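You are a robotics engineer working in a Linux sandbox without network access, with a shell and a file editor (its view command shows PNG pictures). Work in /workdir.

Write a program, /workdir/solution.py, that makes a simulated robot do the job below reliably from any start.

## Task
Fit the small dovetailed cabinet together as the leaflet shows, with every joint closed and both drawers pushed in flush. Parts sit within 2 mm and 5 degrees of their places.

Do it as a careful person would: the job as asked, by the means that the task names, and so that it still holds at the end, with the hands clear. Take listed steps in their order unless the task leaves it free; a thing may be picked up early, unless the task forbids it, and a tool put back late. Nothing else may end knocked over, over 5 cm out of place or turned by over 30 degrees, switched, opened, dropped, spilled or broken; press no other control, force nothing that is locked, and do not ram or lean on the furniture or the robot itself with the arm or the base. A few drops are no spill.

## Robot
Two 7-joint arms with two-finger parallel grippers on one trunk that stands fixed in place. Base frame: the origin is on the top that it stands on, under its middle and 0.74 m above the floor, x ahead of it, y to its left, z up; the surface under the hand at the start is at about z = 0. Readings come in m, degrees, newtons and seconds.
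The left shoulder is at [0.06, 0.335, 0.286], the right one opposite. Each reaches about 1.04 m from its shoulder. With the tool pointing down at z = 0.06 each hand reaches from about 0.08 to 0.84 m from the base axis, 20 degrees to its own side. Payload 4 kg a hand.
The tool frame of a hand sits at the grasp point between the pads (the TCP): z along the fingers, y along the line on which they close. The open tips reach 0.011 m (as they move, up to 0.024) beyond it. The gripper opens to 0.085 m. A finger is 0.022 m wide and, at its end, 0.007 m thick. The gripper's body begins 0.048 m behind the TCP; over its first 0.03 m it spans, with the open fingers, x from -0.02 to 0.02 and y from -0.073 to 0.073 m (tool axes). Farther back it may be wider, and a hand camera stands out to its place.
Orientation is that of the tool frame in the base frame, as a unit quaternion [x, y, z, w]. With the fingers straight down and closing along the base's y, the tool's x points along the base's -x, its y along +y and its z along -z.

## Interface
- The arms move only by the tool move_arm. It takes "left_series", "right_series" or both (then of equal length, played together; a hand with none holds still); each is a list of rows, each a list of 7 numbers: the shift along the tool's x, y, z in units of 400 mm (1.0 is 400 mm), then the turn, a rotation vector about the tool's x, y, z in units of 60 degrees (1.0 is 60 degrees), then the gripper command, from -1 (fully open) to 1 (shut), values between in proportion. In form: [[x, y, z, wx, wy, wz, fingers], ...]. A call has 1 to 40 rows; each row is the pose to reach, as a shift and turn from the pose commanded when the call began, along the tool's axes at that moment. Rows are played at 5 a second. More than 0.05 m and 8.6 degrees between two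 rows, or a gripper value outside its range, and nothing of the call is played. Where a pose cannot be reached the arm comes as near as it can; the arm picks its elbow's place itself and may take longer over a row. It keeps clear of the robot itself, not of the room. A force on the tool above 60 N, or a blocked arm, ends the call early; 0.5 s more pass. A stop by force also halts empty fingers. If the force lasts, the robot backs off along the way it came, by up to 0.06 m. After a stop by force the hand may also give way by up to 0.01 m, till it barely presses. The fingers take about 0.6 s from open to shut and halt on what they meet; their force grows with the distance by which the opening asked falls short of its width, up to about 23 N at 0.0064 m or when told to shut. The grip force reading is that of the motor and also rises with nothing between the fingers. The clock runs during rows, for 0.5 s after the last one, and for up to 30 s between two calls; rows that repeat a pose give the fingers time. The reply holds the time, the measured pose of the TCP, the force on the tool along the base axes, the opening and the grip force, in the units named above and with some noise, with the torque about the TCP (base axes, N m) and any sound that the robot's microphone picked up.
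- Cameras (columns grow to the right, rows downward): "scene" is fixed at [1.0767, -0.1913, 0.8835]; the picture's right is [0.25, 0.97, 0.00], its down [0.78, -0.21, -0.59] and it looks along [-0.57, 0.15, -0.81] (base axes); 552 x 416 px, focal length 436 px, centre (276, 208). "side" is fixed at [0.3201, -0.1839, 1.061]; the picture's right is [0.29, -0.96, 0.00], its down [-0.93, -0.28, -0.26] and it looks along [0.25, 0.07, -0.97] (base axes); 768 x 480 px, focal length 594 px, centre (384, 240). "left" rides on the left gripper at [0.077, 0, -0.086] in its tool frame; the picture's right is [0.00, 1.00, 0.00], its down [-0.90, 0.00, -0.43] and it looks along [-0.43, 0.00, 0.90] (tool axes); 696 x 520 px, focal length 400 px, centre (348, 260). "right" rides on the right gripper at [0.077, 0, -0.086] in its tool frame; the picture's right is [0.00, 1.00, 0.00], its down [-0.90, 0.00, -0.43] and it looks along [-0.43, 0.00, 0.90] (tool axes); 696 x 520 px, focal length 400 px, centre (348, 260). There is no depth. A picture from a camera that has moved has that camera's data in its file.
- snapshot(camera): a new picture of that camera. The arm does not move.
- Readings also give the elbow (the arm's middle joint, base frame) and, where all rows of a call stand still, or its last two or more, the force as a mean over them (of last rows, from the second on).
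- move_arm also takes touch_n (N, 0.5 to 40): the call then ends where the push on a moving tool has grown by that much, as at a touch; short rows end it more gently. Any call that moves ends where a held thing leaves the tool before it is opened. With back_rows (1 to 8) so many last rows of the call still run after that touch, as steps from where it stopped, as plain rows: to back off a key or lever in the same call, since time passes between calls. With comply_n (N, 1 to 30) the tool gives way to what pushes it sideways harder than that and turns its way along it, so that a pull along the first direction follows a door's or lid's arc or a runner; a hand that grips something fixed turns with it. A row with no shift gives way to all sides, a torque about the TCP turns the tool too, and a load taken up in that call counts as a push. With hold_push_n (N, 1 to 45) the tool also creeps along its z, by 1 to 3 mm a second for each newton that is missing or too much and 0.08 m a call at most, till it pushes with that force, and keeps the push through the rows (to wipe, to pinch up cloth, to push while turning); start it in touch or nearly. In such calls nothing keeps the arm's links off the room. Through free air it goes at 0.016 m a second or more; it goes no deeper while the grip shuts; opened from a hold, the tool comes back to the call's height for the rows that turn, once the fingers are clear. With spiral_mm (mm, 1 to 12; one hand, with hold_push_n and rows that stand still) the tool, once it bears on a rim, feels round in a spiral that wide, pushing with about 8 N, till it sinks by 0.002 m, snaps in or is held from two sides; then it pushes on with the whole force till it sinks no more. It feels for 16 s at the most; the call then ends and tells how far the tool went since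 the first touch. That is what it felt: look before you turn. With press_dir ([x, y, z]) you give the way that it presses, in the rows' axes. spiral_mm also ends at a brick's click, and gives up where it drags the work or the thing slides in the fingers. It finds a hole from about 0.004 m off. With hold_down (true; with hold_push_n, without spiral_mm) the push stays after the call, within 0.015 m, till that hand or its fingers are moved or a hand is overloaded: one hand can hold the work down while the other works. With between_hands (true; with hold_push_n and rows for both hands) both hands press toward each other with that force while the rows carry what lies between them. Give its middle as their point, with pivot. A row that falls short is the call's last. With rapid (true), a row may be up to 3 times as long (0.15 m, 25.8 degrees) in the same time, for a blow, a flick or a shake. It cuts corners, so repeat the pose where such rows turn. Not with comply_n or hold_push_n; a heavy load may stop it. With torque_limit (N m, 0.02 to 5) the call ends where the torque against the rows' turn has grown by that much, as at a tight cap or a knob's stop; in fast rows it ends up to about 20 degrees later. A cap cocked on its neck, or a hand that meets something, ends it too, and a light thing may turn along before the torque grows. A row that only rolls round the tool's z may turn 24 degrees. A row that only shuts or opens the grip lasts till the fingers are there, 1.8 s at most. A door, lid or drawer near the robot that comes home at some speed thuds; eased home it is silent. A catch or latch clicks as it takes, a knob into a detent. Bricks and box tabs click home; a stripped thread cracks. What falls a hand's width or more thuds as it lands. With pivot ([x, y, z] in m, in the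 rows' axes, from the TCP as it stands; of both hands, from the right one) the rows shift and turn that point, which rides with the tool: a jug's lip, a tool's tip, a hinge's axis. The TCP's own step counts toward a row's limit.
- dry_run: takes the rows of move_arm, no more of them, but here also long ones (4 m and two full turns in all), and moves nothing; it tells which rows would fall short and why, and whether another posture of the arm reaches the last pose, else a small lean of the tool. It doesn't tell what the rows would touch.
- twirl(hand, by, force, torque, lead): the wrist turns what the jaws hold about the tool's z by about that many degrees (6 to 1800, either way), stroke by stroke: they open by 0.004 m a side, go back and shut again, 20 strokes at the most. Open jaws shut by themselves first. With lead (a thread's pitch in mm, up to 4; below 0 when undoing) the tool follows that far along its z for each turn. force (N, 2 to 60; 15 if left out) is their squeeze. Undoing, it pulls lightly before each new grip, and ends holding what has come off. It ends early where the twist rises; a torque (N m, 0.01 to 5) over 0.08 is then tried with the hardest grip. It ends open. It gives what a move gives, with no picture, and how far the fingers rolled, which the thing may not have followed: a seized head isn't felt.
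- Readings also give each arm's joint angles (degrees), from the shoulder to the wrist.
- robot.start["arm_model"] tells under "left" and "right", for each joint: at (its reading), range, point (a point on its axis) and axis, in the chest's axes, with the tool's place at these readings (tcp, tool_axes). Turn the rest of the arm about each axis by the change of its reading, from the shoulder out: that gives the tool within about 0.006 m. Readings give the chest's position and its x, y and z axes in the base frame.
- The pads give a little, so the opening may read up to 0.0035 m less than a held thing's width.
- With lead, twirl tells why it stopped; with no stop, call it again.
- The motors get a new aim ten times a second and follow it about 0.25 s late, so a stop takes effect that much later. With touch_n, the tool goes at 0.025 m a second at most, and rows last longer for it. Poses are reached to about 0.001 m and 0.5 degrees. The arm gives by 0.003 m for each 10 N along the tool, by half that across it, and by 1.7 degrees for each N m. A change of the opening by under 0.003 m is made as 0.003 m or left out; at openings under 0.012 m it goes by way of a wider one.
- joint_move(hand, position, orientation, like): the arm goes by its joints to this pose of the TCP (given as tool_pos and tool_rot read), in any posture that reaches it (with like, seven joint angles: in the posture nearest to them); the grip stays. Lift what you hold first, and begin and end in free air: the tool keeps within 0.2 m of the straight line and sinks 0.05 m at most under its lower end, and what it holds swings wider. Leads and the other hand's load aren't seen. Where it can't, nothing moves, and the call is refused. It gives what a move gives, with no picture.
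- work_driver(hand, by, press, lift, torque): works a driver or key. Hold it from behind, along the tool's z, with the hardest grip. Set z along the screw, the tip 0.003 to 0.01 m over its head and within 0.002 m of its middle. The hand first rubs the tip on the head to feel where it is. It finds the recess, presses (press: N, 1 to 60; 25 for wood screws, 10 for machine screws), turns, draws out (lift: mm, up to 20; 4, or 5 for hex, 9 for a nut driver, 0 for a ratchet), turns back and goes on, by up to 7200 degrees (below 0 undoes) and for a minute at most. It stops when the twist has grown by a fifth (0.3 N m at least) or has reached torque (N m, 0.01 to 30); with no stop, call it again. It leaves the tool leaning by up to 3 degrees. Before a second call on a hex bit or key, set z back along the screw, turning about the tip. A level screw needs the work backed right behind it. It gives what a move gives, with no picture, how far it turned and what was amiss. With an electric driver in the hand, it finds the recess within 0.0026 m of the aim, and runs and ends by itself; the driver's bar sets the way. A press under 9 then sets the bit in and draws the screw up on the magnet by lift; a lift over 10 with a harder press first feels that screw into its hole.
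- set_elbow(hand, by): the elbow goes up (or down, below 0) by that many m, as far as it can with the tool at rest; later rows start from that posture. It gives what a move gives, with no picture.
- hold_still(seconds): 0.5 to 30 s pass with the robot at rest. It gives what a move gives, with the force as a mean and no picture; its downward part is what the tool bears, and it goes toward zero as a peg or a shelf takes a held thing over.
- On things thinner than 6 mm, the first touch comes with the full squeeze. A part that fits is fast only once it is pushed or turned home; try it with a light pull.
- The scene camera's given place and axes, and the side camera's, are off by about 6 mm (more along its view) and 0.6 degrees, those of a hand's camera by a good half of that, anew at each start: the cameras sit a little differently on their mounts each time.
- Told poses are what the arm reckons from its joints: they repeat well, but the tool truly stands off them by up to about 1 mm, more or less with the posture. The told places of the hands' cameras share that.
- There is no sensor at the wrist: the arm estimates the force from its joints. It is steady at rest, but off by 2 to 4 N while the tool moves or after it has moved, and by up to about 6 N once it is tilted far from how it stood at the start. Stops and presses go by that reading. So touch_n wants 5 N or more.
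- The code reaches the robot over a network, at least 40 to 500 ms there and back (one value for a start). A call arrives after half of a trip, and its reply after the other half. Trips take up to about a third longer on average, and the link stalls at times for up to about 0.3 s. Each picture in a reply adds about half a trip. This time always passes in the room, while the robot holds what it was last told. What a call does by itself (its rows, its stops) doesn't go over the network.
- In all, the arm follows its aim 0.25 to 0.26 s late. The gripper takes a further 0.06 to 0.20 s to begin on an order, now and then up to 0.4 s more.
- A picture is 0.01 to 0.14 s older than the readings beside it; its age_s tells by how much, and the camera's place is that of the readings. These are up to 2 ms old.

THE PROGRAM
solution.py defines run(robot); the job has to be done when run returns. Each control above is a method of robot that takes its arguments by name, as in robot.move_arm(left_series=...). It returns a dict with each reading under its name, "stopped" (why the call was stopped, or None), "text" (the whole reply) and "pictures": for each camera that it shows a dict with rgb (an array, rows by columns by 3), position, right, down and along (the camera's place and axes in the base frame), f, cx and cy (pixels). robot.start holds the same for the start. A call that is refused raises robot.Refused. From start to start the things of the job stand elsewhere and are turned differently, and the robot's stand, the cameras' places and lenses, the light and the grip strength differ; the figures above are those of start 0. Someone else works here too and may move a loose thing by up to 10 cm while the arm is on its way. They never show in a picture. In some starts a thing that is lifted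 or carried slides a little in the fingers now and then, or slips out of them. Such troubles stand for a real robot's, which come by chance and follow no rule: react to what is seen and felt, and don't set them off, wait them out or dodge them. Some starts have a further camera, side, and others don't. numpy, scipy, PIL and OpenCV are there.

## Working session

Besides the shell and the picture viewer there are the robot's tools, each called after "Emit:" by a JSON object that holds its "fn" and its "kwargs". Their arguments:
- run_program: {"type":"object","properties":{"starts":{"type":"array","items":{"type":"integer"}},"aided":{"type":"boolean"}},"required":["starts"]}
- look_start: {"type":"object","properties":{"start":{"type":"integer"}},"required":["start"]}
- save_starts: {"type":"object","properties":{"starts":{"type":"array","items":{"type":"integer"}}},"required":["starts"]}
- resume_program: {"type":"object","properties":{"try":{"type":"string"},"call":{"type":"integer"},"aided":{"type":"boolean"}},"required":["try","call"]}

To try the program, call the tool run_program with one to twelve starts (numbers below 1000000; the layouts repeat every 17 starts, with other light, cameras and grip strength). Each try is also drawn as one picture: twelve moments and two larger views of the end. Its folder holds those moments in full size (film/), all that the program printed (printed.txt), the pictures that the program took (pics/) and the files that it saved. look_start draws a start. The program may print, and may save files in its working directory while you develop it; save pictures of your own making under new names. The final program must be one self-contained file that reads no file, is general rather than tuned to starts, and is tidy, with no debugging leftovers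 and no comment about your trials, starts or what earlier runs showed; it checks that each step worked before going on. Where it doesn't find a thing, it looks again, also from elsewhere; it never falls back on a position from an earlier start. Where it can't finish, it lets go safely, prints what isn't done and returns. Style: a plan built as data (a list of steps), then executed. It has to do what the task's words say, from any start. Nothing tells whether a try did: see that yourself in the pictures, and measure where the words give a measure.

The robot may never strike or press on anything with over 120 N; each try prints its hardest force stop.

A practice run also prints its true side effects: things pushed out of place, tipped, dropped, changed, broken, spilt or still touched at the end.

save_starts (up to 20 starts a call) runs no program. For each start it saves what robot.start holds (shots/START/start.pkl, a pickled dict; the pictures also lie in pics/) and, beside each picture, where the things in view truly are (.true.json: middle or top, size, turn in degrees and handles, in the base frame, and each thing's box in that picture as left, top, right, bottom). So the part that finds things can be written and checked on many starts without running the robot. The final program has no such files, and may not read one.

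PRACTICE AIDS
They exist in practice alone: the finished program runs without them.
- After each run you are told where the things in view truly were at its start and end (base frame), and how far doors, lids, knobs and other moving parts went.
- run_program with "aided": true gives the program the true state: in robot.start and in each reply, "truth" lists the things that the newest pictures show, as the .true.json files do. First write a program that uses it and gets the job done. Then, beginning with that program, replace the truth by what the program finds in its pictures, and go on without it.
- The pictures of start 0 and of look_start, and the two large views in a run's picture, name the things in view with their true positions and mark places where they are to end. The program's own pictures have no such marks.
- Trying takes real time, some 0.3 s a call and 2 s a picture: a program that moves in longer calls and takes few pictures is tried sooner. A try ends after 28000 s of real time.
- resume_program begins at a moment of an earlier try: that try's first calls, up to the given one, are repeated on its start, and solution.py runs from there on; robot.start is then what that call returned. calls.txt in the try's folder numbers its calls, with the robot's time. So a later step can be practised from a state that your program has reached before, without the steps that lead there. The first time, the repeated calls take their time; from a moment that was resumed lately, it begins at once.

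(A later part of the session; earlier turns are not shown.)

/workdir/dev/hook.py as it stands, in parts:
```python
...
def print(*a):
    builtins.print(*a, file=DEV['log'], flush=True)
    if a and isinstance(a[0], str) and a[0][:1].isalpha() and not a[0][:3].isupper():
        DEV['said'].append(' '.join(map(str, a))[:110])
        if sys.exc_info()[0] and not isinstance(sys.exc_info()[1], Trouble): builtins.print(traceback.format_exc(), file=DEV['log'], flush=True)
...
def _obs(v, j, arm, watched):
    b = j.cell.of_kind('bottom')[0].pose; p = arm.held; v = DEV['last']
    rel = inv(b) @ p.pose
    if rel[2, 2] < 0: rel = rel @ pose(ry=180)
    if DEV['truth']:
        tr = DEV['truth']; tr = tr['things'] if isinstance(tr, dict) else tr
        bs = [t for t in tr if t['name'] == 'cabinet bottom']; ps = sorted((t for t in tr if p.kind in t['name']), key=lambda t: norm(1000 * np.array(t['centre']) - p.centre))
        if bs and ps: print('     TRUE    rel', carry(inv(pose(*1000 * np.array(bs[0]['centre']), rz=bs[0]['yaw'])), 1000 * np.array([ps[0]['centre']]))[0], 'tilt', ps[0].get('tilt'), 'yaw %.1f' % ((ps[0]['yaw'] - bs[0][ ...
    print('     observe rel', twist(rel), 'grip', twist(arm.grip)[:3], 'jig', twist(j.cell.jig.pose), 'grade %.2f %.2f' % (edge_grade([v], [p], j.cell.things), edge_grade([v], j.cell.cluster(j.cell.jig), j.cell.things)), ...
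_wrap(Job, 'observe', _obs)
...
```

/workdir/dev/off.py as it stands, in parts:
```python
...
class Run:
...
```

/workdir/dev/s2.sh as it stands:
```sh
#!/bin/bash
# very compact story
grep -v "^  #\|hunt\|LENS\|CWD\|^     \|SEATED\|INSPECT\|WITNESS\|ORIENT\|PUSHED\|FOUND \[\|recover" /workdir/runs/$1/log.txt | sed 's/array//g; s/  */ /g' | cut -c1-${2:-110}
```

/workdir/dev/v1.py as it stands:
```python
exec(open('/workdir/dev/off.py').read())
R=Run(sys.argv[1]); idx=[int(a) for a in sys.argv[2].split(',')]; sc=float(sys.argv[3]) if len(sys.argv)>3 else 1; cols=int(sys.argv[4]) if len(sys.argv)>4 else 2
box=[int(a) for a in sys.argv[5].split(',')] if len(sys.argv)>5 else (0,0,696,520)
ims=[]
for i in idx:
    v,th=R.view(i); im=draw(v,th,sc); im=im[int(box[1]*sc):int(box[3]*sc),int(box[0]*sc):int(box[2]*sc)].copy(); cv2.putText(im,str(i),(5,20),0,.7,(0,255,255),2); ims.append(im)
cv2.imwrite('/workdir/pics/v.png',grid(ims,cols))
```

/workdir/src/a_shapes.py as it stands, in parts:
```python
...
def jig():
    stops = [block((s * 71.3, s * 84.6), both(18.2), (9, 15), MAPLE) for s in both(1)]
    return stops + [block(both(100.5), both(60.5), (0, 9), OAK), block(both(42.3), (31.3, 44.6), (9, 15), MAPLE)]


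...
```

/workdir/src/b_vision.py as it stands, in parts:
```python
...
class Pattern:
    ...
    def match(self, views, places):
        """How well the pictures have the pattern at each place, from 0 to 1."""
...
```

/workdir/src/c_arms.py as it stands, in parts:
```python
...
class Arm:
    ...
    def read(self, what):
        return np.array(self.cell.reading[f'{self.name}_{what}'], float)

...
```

```bash
cd /workdir; cat > dev/st3.py <<'E'
import sys,glob,re,collections
st=collections.defaultdict(list)
for f in sorted(glob.glob('/workdir/runs/02*/log.txt')):
    L=open(f).read().split('\n')
    for i,l in enumerate(L):
        if m:=re.match(r"PICK (.*) (left|right) cost \S+ w (\d+) open (\d+)",l):
            seen=0
            for k in L[i+1:i+25]:
                if k.startswith(('Trouble','PICK')): break
                if 'measure' in k: seen+=1
                if seen>=2 and (w:=re.search(r'move_  .* w (\S+)',k)): st[m[1],m[3]].append(float(w[1])); break
for k,v in st.items(): v=sorted(v); print(k,len(v),v[:9],v[len(v)//2],v[-3:])
E
python dev/st3.py;  for s in 500016 505010 501002; do echo "== $s"; dev/s2.sh 027_start$s | awk '/INJECT/{f=1} f' | grep -v "=====" | uniq | head -${N:-42}; done
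```

```text
('side', '60') 106 [59.8, 59.8, 59.8, 59.8, 59.9, 59.9, 59.9, 59.9, 59.9] 60.0 [60.1, 60.1, 60.1]
('back panel', '4') 67 [0.0, 0.0, 0.0, 0.0, 0.0, 0.0, 0.0, 3.9, 3.9] 4.0 [4.1, 5.3, 5.9]
('divider', '8') 49 [7.9, 7.9, 7.9, 7.9, 7.9, 7.9, 7.9, 8.0, 8.0] 8.0 [8.1, 8.2, 8.2]
('top', '60') 57 [59.8, 59.9, 59.9, 59.9, 59.9, 60.0, 60.0, 60.0, 60.0] 60.1 [60.4, 60.5, 60.7]
('handle', '72') 48 [71.9, 71.9, 71.9, 71.9, 71.9, 71.9, 71.9, 71.9, 71.9] 72.0 [72.2, 72.2, 72.4]
('drawer', '55') 109 [0.0, 54.7, 54.7, 54.7, 54.7, 54.7, 54.7, 54.7, 54.7] 54.8 [55.3, 55.3, 55.4]
('handle', '12') 2 [12.0, 12.0] 12.0 [12.0, 12.0]
('side', '10') 4 [10.0, 10.0, 10.0, 10.1] 10.0 [10.0, 10.0, 10.1]
('handle', '10') 1 [10.8] 10.8 [10.8]
('drawer', '39') 1 [38.9] 38.9 [38.9]
('drawer', '48') 1 [48.3] 48.3 [48.3]
('top', '10') 1 [10.1] 10.1 [10.1]
('back panel', '40') 3 [39.4, 39.4, 39.4] 39.4 [39.4, 39.4, 39.4]
('divider', '46') 1 [45.6] 45.6 [45.6]
== 500016
INJECT side [-25.95 31.7 35.3 ]
Trouble: the side slipped out of the right hand.
REFOUND side [488.21 28.01 40.51 -0.25 179.89 -0.1 ] True
PICK side right cost 37 w 60 open 80 lean 0 grip [-0. -0. 26.] at [489. 28. 39.] 
PICK back panel right cost 22 w 4 open 24 lean 0 grip [ 0. -0. 22.] at [350. 66. 29.] 
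PICK divider right cost 33 w 8 open 28 lean 0 grip [ 0. 0. 25.] at [350. -85. 29.] 
PICK top right cost 39 w 60 open 80 lean 0 grip [ 0. -0. 19.] at [ 648. -143. 6.] 
INJECT top [ 8.44 14.56 45.33]
Trouble: the top slipped out of the right hand.
REFOUND top [589.35 9.64 70.87 0.45 -4.9 0.56] True
PICK top right cost 33 w 60 open 80 lean 50 grip [4. 0. 8.] at [589. 10. 71.] DETOUR
PUTDOWN right [180. 180. 70. 46.72 80.93 -46.72]
HANDOVER
PICK top right cost 23 w 10 open 30 lean 0 grip [ 0. 0. 61.] at [180. 180. 71.] DETOUR
PICK handle left cost 41 w 72 open 85 lean 0 grip [-0. -0. 16.] at [581. -99. 15.] 
PICK drawer left cost 87 w 55 open 75 lean 10 grip [-18. 0. 16.] at [602. 134. 20.] 
PICK drawer right cost 145 w 55 open 75 lean 30 grip [-24. 0. 18.] at [ 825. -178. 20.] 
Trouble: the drawer is not held so that it can go in.
PUTDOWN right [300. 180. 19.5 0. 0. 90. ]
PICK drawer right cost 50 w 55 open 75 lean 30 grip [-8. -0. 27.] at [300. 180. 20.] 
The cabinet is together.
== 505010
INJECT back panel [ 25.84 -18.24 26.51]
Trouble: the back panel slipped out of the right hand.
REFOUND back panel [609. -1.79 66.95 -0.29 -28.58 -0.13] True
PICK back panel right cost 16 w 4 open 24 lean 0 grip [ 0. -0. 49.] at [609. -2. 67.] DETOUR
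PUTDOWN right [240. 240. 19.85 0. 0. 0. ]
PICK back panel right cost 22 w 4 open 24 lean 0 grip [ 0. 0. 22.] at [241. 240. 20.] 
PICK divider right cost 32 w 8 open 28 lean 0 grip [ 0. 0. 25.] at [350. -85. 29.] 
RAKE right [993.31 -32.62 23.31] [ 811.44 -137.62 23.31]
Trouble: the top is not where it was seen.
RAKE right [985.28 -52.24 23.31] [ 782.44 -106.59 23.31]
Trouble: the top is not where it was seen.
RAKE right [985.25 -52.59 23.31] [ 782.4 -106.94 23.31]
REFOUND top [ 760.02 -126.06 5.12 -0.02 -0.14 -74.63] False
PICK top left cost 111 w 60 open 80 lean 40 grip [-8. 0. 17.] at [ 760. -126. 5.] 
PICK handle left cost 51 w 72 open 85 lean 8 grip [ 0. 0. 16.] at [451. -98. 14.] 
Trouble: the fingers have no room at the handle.
PICK handle left cost 54 w 72 open 85 lean 1 grip [-0. 0. 22.] at [451. -97. 14.] 
Trouble: the fingers have no room at the handle.
PICK handle left cost 70 w 72 open 85 lean 30 grip [ 7. 0. 18.] at [451. -97. 14.] 
Trouble: the fingers have no room at the handle.
PICK handle left cost 68 w 72 open 85 lean 30 grip [-7. 0. 18.] at [451. -97. 14.] 
INJECT handle [17.03 -5.69 35.59]
Trouble: the handle slipped out of the left hand.
REFOUND handle [597.72 -9.92 83.78 0.84 0.21 -0.12] True
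PICK handle right cost 38 w 72 open 85 lean 0 grip [-0. -0. 16.] at [598. -10. 84.] 
PICK drawer right cost 41 w 55 open 75 lean 10 grip [-6. -0. 28.] at [551. 88. 20.] 
PICK drawer right cost 80 w 55 open 75 lean 10 grip [-18. -0. 16.] at [717. 22. 20.] 
The cabinet is together.
== 501002
INJECT back panel [ 23.93 -23.63 31.46]
Trouble: the back panel slipped out of the right hand.
REFOUND back panel [609.66 -6.36 67.5 -46.15 0.26 173.97] True
PICK back panel right cost 18 w 4 open 24 lean 0 grip [-0. 0. 50.] at [610. -6. 68.] DETOUR
PUTDOWN right [240. 240. 19.85 0. 0. 180. ]
Trouble: the back panel slipped out of the right hand.
REFOUND back panel [307.5 240.06 1.76 89.98 -0.37 -1.11] False
HANDOVER
PICK back panel right cost 65 w 40 open 60 lean 10 grip [-12. 0. 22.] at [307. 240. 2.] DETOUR
Trouble: the back panel slipped out of the right hand.
REFOUND back panel [ 420.69 -194.37 1.48 83.3 40.13 39.89] False
HANDOVER
PICK back panel right cost 109 w 40 open 60 lean 20 grip [-2. -0. 25.] at [ 421. -194. 1.] DETOUR
Trouble: the back panel slipped out of the right hand.
REFOUND back panel [ 423.05 -183.43 1.53 82.4 42.75 43.04] False
HANDOVER
PICK back panel right cost 94 w 40 open 60 lean 20 grip [-2. -0. 25.] at [ 423. -183. 2.] DETOUR
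PICK divider left cost 26 w 8 open 28 lean 0 grip [-0. -0. 25.] at [350. -85. 29.] 
PICK top right cost 40 w 60 open 80 lean 0 grip [ 0. 0. 19.] at [ 648. -142. 5.] 
PICK handle right cost 42 w 72 open 85 lean 0 grip [-0. -0. 16.] at [581. -98. 15.] 
INJECT handle [-34.4 11.27 26.31]
Trouble: the handle slipped out of the right hand.
Trouble: the handle is not to be seen.
REFOUND handle [544.89 6.39 83.69 0.33 -0.15 177.48] True
PICK handle right cost 47 w 72 open 85 lean 0 grip [ 0. -0. 16.] at [545. 6. 84.] 
PICK drawer right cost 76 w 55 open 75 lean 10 grip [-18. 0. 16.] at [602. 135. 20.] 
PICK drawer right cost 130 w 55 open 75 lean 30 grip [-24. -0. 18.] at [ 825. -177. 20.] 
The cabinet is together.
```

```bash
cd /workdir; awk '/PUTDOWN/{f=1} f' runs/027_start501002/log.txt | grep -v "hunt\|SEATED\|INSPECT" | awk '/PUTDOWN/{n=7} /HANDOVER/{n=17} n-->0' | head -58 | cut -c1-150; awk '/^=====/{printf "%s@%s ", $2 $3, n} /^  #/{n=$1}' runs/027_start500016/log.txt
```

```text
PUTDOWN right [240.   240.    19.85   0.     0.   180.  ]
  #161 r joint  [461.7 149.4 170.5] q [ 44.  54.  -0.  47. -12.  84. -42.] dq 0 w 4.1 t 276   
  #162 r joint  [279.1 235.1 130.7] q [ 57.  61.  -1.  45. -22.  90. -54.] dq 2 w 0.0 t 278 STOP stopped (right hand): the held thing left the tool; t
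Trouble: the back panel slipped out of the right hand.
===== recover 
  #163 r move_  [280.2 235.7 195.4] F [-0.6  0.2 -0.5] w 0.0 t 281   
  #164 r move_  [280.3 235.6 195.6] F [-0.6  0.2 -0.4] w 85.3 t 283   
HANDOVER
  #210 r joint  [ 561.  -329.4  754.8] q [  5.  -5.   4.  60.   1.  60. 142.] dq 5 w 72.1 t 376   CPU 10
PICK back panel right cost 65 w 40 open 60 lean 10 grip [-12.   0.  22.] at [307. 240.   2.] DETOUR
  #211 r move_  [ 561.6 -328.3  754.4] F [-1.7  1.6  0.5] w 59.8 t 377   
  #212 r joint  [601.5  30.8 444.4] q [ 32.  25.  -0.  58.  -3.  66. 131.] dq 2 w 59.8 t 380   
  #213 r joint  [310.5 240.2  88.9] q [ 61.  58.  -2.  54.  -7.  73. 119.] dq 3 w 59.8 t 382   
  #214 r look 51 
     measure back panel [307.31 239.95   1.57  90.    -0.74  -0.74] grade 0.79
  #215 r move_ {'touch_n': 9} [305.  239.8  59.3] F [-2.  -0.5  0.3] w 59.8 t 384   
  #216 r move_ {'touch_n': 9} [298.4 240.3  24.3] F [-2.3 -0.4  0.3] w 59.8 t 387   
  #217 r look 52 
     measure back panel [307.76 240.18   1.51  90.    -0.8   -0.76] grade 0.71
  #218 r move_  [298.5 240.5  24.6] F [-2.5 -0.3  0.3] w 39.4 t 389   
  #219 r move_  [298.7 240.1  90. ] F [-2.5  1.6 -0.4] w 39.4 t 391   
  #220 r look 53 
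  #221 r joint  [ 467.8 -215.6  161.4] q [  3.  46.   3.  77. -20.  90.  36.] dq 27 w 0.0 t 403 STOP stopped (right hand): the held thing left the too
Trouble: the back panel slipped out of the right hand.
HANDOVER
  #251 r joint  [ 560.9 -328.5  754.8] q [ -4.  -5.  -3.  60.  -1.  60. 146.] dq 4 w 85.3 t 468   CPU 12
PICK back panel right cost 109 w 40 open 60 lean 20 grip [-2. -0. 25.] at [ 421. -194.    1.] DETOUR
  #252 r move_  [ 560.9 -328.6  754.6] F [-3.3  1.2  1.5] w 60.5 t 469   
  #253 r joint  [ 793.8 -121.3  630.1] q [ -1.  22. -24.  75. -73.  -4.  70.] dq 2 w 60.5 t 474   
  #254 r joint  [ 438.9 -171.9   86.1] q [   5.   49.  -40.   92. -145.  -73.   -6.] dq 1 w 60.5 t 478   
  #255 r look 61 
     measure back panel [ 420.69 -194.68    1.68   83.4    40.02   40.03] grade 0.81
  #256 r move_ {'touch_n': 9} [ 431.8 -180.4   58. ] F [-0.7  1.7  0.9] w 60.5 t 480   
  #257 r move_ {'touch_n': 9} [ 424.5 -189.8   25.5] F [-2.   1.6  0.6] w 60.5 t 483   
  #258 r look 62 
     measure back panel [ 420.8  -194.5     1.92   83.45   39.94   40.02] grade 0.77
  #259 r move_  [ 424.8 -189.7   25.7] F [-2.1  1.5  0.3] w 39.4 t 485   
  #260 r move_  [ 425.1 -189.6   90.1] F [-2.7  1.  -0.9] w 24.8 t 488 STOP stopped in row 10 (right hand): the held thing left the tool; the commande
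Trouble: the back panel slipped out of the right hand.
===== recover 
  #261 r move_  [ 425.  -189.5  155.3] F [-0.6  0.6 -0.1] w 0.0 t 490   
HANDOVER
  #290 r joint  [697.4 -29.1 639.6] q [  5.  14. -16.  80. -71.  15. -35.] dq 3 w 84.7 t 552   CPU 11
  #291 r joint  [ 561.3 -329.   754.4] q [ -0.  -5.  -0.  60.  -0.  60. -35.] dq 0 w 84.7 t 557   
PICK back panel right cost 94 w 40 open 60 lean 20 grip [-2. -0. 25.] at [ 423. -183.    2.] DETOUR
  #292 r move_  [ 561.3 -328.7  754.4] F [-3.3  0.9  0.2] w 59.8 t 558   
  #293 r joint  [ 616.6 -198.6  372.7] q [ 18.  19.   5.  76.   1.  62. -94.] dq 2 w 59.8 t 562   
  #294 r joint  [ 439.  -159.3   86.4] q [  40.   43.   15.   92.   -1.   64. -152.] dq 0 w 59.8 t 565   
  #295 r look 70 
     measure back panel [ 423.33 -183.12    1.45   82.36   42.97   42.98] grade 0.81
  #296 r move_ {'touch_n': 9} [ 434.5 -168.1   57.9] F [-0.3  0.  -0.8] w 59.8 t 568   
  #297 r move_ {'touch_n': 9} [ 427.7 -177.    25.1] F [-1.   1.8 -0.4] w 59.8 t 570   
  #298 r look 71 
     measure back panel [ 423.59 -183.03    1.78   82.39   42.95   43.01] grade 0.76
  #299 r move_  [ 427.7 -176.9   25.2] F [-1.   1.7 -0.4] w 39.4 t 572   
  #300 r move_  [ 427.4 -177.8   90. ] F [-1.9  0.  -0.7] w 39.4 t 575   
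  #301 r look 72 
  #301 r joint  [ 427.4 -177.8   90. ] q [  39.   41.   16.   96.   -1.   62. -150.] dq 95 w 39.4 t 575 STOP REFUSED  CPU 6
find_jig@ find_leaflet@#6 find_parts@#9 fit('side',)@#9 fit('side',)@#40 recover@#51 fit('side',)@#93 fit('back@#121 fit('divider',)@#159 inspect@#193 fit('top',)@#199 recover@#220 fit('side',)@#277 fit('back@#310 fit('divider',)@#310 inspect@#310 fit('top',)@#314 fit('handle',)@#366 fit('drawer',)@#390 push('drawer',)@#630 fit('drawer',)@#647 recover@#695 fit('drawer',)@#716 push('drawer',)@#752 inspect@#775 square@#779 withdraw@#794 
```

```bash
cd /workdir; awk '/PICK drawer/{f=1} /===== push/{if(f)exit} f' runs/027_start500016/log.txt | grep -v "^  #\|hunt\|measure" | sed 's/  */ /g; s/jig \[[^]]*\]//' | awk '{printf "%s%s", $0, /TRUE/?" |":"\n"}' | sed 's/observe rel//; s/TRUE rel/T/' | head -40 | cut -c1-170
```

```text
PICK drawer left cost 87 w 55 open 75 lean 10 grip [-18. 0. 16.] at [602. 134. 20.] 
 T [ 32. -84. 76.] tilt 6 yaw 1.0 |  [ 31.87 -84.54 77.05 6.12 -0.14 0.16] grip [-18.19 0.07 15.81]  grade 0.64 0.71 
 T [ 33. -67. 22.] tilt 6 yaw 1.0 |  [ 32.79 -66.82 22.72 6.5 -0.12 0.17] grip [-18.04 0.07 15.82]  grade 0.71 0.75 
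 T [ 32. -59. 23.] tilt 5 yaw 1.0 |  [ 31.95 -58.83 23. 5.83 -0.04 0.24] grip [-18.03 0.05 15.83]  grade 0.72 0.73 
 lag -0.4
 T [ 33. -60. 22.] tilt 5 yaw 1.0 |  [ 32.17 -57.79 22.11 6.04 -0.18 0.18] grip [-18.03 0.08 15.84]  grade 0.71 0.70 
 lag -1.5
 T [ 34. -58. 25.] tilt 1 yaw 0.0 |  [ 32.41 -56.1 25.18 -0.2 -0.02 0.14] grip [-18.04 0.05 15.82]  grade 0.64 0.66 
 lag 2.2
 T [ 33. -68. 23.] tilt 5 yaw 1.0 |  [ 32.65 -66.93 23.03 5.74 -0.01 0.59] grip [-18.03 0.08 15.82]  grade 0.72 0.67 
 T [ 33. -61. 23.] tilt 5 yaw 0.0 |  [ 31.96 -58.89 23. 5.75 -0.01 0.19] grip [-18.04 0.06 15.84]  grade 0.72 0.75 
 lag -0.3
 T [ 33. -61. 21.] tilt 5 yaw 0.0 |  [ 31.96 -58.56 21.05 5.84 -0. 0.22] grip [-18.03 0.07 15.84]  grade 0.72 0.77 
 lag -0.6
 T [ 34. -56. 25.] tilt 0 yaw 0.0 |  [ 32.85 -53.34 25.02 0.21 0.02 -0.23] grip [-18.03 0.05 15.82]  grade 0.65 0.68 
 lag -0.5
 T [ 33. -38. 25.] tilt 0 yaw 0.0 |  [ 32.7 -37.86 24.82 -0.03 0.12 -0.21] grip [-18.02 0.02 15.85]  grade 0.68 0.73 
 lag 3.0
WITNESS True
 T [ 33. -69. 23.] tilt 6 yaw 0.0 |  [ 31.65 -68.86 23.3 6.22 -0.12 -0.48] grip [-17.76 0.04 15.55]  grade 0.81 0.88 W
 T [ 34. -59. 23.] tilt 6 yaw 0.0 |  [ 33.07 -56.24 23. 6.26 -0.04 0.39] grip [-17.88 0.03 15.69]  grade 0.53 0.82 W
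 lag -2.8
 T [ 33. -62. 21.] tilt 5 yaw 0.0 |  [ 32.25 -57.3 21.63 5.87 0.12 -0.18] grip [-17.98 0.06 15.76]  grade 0.54 0.83 W
 lag -1.9
 T [ 33. -60. 24.] tilt 1 yaw 0.0 |  [ 32.82 -55.76 24.59 -0.27 0.16 0.14] grip [-18.03 0.04 15.87]  grade 0.48 0.80 W
 lag 1.9
 T [ 34. -67. 22.] tilt 5 yaw 0.0 |  [ 33.83 -62.43 23.86 6.11 -0.04 0.3 ] grip [-18.02 0.09 15.78]  grade 0.27 0.83 W
 T [ 33. -65. 22.] tilt 5 yaw 0.0 |  [ 31.93 -58.82 22.84 5.88 0.02 0.36] grip [-17.95 0.06 15.71]  grade 0.54 0.82 W
 lag -0.3
 T [ 33. -66. 21.] tilt 5 yaw 0.0 |  [ 31.84 -58.29 22.32 5.7 -0.26 0.2 ] grip [-17.78 0.03 15.56]  grade 0.74 0.48 W
 lag -0.9
 T [ 33. -63. 23.] tilt 1 yaw 0.0 |  [ 31.59 -56. 24.2 -0.11 0.07 -0.34] grip [-17.82 0.03 15.58]  grade 0.62 0.47 W
 lag 2.2
 T [ 33. -71. 22.] tilt 5 yaw 0.0 |  [ 31.85 -66.45 22.99 5.82 0.4 -0.59] grip [-17.88 0.05 15.66]  grade 0.38 0.82 W
 T [ 33. -64. 23.] tilt 6 yaw 1.0 |  [ 31.96 -58.49 23.31 6.11 -0.02 0.52] grip [-17.92 0.06 15.69]  grade 0.60 0.82 W
 lag -0.6
 T [ 33. -66. 21.] tilt 6 yaw 0.0 |  [ 31.64 -58. 22. 6.05 -0.26 0.17] grip [-17.83 0.05 15.62]  grade 0.64 0.47 W
 lag -1.3
 T [ 33. -62. 22.] tilt 1 yaw 0.0 |  [ 32.11 -55.14 24.02 -0.22 -0.04 -0.05] grip [-17.7 0.01 15.5 ]  grade 0.76 0.48 W
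 lag 1.2
```

```bash
cd /workdir; grep -n "look" runs/027_start500016/log.txt | awk -F'[# ]+' '$2>395 && $2<470 {printf "%s:%s%s ", $2,$3,$5}'; echo; cat > dev/h8.py <<'E'
exec(open('/workdir/dev/off.py').read())
R=Run(sys.argv[1]); a,b=map(int,sys.argv[2].split(','))
for i in range(a,b):
    d=R.d[i]; th=d['after']; bot=[t for t in th if t[0]=='bottom'][0][1]; jig=[t for t in th if t[0]=='jig'][0][1]
    tr=d['truth']; tr=tr['things'] if isinstance(tr,dict) else tr
    held=[k for k,t in enumerate(d['before']) if t[2]]
    tb=[1000*np.array(t['centre']) for t in tr if t['name']=='cabinet bottom']
    o=''
    if held:
        p=th[held[0]][1][:3,3]; c=sorted((1000*np.array(t['centre']) for t in tr if th[held[0]][0] in t['name']),key=lambda c:norm(c-p))
        if c: o='part err %s'%(p-c[0]).round(1)
    print(i,d['arm'][0],'jig',jig[:3,3].round(1),'bot',bot[:3,3].round(1),'true',tb[0] if tb else '',o)
E

```

```text
397:l102 403:l103 407:l104 410:l105 412:l106 414:l107 418:l108 421:l109 423:l110 425:l111 427:l112 436:r113 438:l114 439:r115 442:l116 443:r117 445:l118 446:r119 448:l120 449:r121 453:l122 454:r123 457:l124 458:r125 460:l126 461:r127 463:l128 464:r129 468:l130 469:r131 
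```

```bash
cd /workdir; python dev/h8.py 027_start500016 101,132; python dev/v1.py 027_start500016 105,107,116,117,124,125 1 3
```

```text
101 l jig [580.4  -4.7   0.8] bot [581.3  -5.3  14.8] true [581.  -6.  14.] 
102 l jig [580.4  -4.7   0.8] bot [581.3  -5.3  14.8] true [581.  -6.  14.] 
103 l jig [580.3  -4.5   0.3] bot [581.3  -4.5  14.3] true [581.  -6.  14.] part err [1.  1.2 1.3]
104 l jig [580.7  -4.5   0.5] bot [581.2  -4.9  14.6] true [581.  -6.  14.] part err [0.6 1.6 1.2]
105 l jig [580.7  -4.5   0.4] bot [581.5  -5.7  14.4] true [581.  -6.  14.] part err [0.9 0.7 0.4]
106 l jig [580.6  -4.6   0.3] bot [581.8  -7.5  14.3] true [581.  -6.  14.] part err [0.5 1.  0.4]
107 l jig [580.6  -4.5   0.1] bot [581.8  -6.3  14.1] true [580.  -5.  14.] part err [0.5 0.8 0.3]
108 l jig [580.8  -4.7   0.6] bot [581.5  -4.9  14.6] true [580.  -5.  14.] part err [1.1 1.1 0.6]
109 l jig [580.5  -4.6   0.5] bot [581.7  -5.6  14.6] true [580.  -5.  14.] part err [0.4 1.4 0.6]
110 l jig [580.5  -4.6   0.6] bot [581.9  -6.4  14.6] true [580.  -5.  14.] part err [0.7 0.9 0.7]
111 l jig [580.6  -4.3   0.3] bot [581.7  -5.7  14.3] true [580.  -4.  14.] part err [0.5 1.  0.4]
112 l jig [580.7  -4.3   0.6] bot [581.1  -3.1  14.7] true [580.  -4.  14.] part err [1.  1.2 0.5]
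113 r jig [580.7  -4.3   0.6] bot [581.1  -3.1  14.7] true [580.  -4.  14.] 
114 l jig [580.8  -4.4   0.4] bot [582.   -3.2  14.5] true [580.  -4.  14.] part err [0.9 1.2 0.5]
115 r jig [581.1  -4.5   0.5] bot [581.8  -3.4  14.6] true [580.  -4.  14.] 
116 l jig [580.7  -4.4   0.5] bot [581.6  -5.5  14.6] true [580.  -4.  14.] part err [0.5 1.  0.8]
117 r jig [580.8  -4.3   0.6] bot [581.4  -5.6  14.6] true [580.  -4.  14.] 
118 l jig [580.6  -4.5  -0.1] bot [581.8  -7.1  14. ] true [580.  -4.  14.] part err [0.8 1.3 0.6]
119 r jig [580.8  -4.4   0. ] bot [581.5  -7.3  14.1] true [580.  -4.  14.] 
120 l jig [580.5  -4.6   0.2] bot [581.4  -6.5  14.3] true [580.  -4.  14.] part err [0.7 1.4 1.1]
121 r jig [580.5  -4.6   0.4] bot [581.2  -6.6  14.4] true [580.  -4.  14.] 
122 l jig [580.7  -4.3   0.1] bot [580.9  -7.8  14.1] true [580.  -4.  14.] part err [1.2 1.1 0.9]
123 r jig [580.7  -4.3   0. ] bot [581.1  -7.6  14.1] true [580.  -4.  14.] 
124 l jig [580.4  -4.6   0.3] bot [581.2  -8.9  14.4] true [580.  -4.  14.] part err [0.1 1.4 1.1]
125 r jig [580.5  -4.6   0.4] bot [581.1  -8.9  14.4] true [580.  -4.  14.] 
126 l jig [580.5  -4.6   0.3] bot [581.8 -10.1  14.4] true [580.  -4.  14.] part err [0.3 1.  0.8]
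127 r jig [580.5  -4.6  -0.1] bot [581.5 -10.7  13.9] true [580.  -4.  14.] 
128 l jig [580.2  -4.6  -0.4] bot [582.  -10.4  13.7] true [580.  -4.  14.] part err [0.3 1.1 0.7]
129 r jig [580.2  -4.5  -0.1] bot [581.4  -9.9  13.9] true [580.  -4.  14.] 
130 l jig [580.1  -3.9   0.2] bot [580.8  -8.2  14.2] true [580.  -4.  14.] part err [0.3 0.5 1.3]
131 r jig [580.2  -3.8   0.2] bot [580.7  -8.3  14.2] true [580.  -4.  14.] 
```

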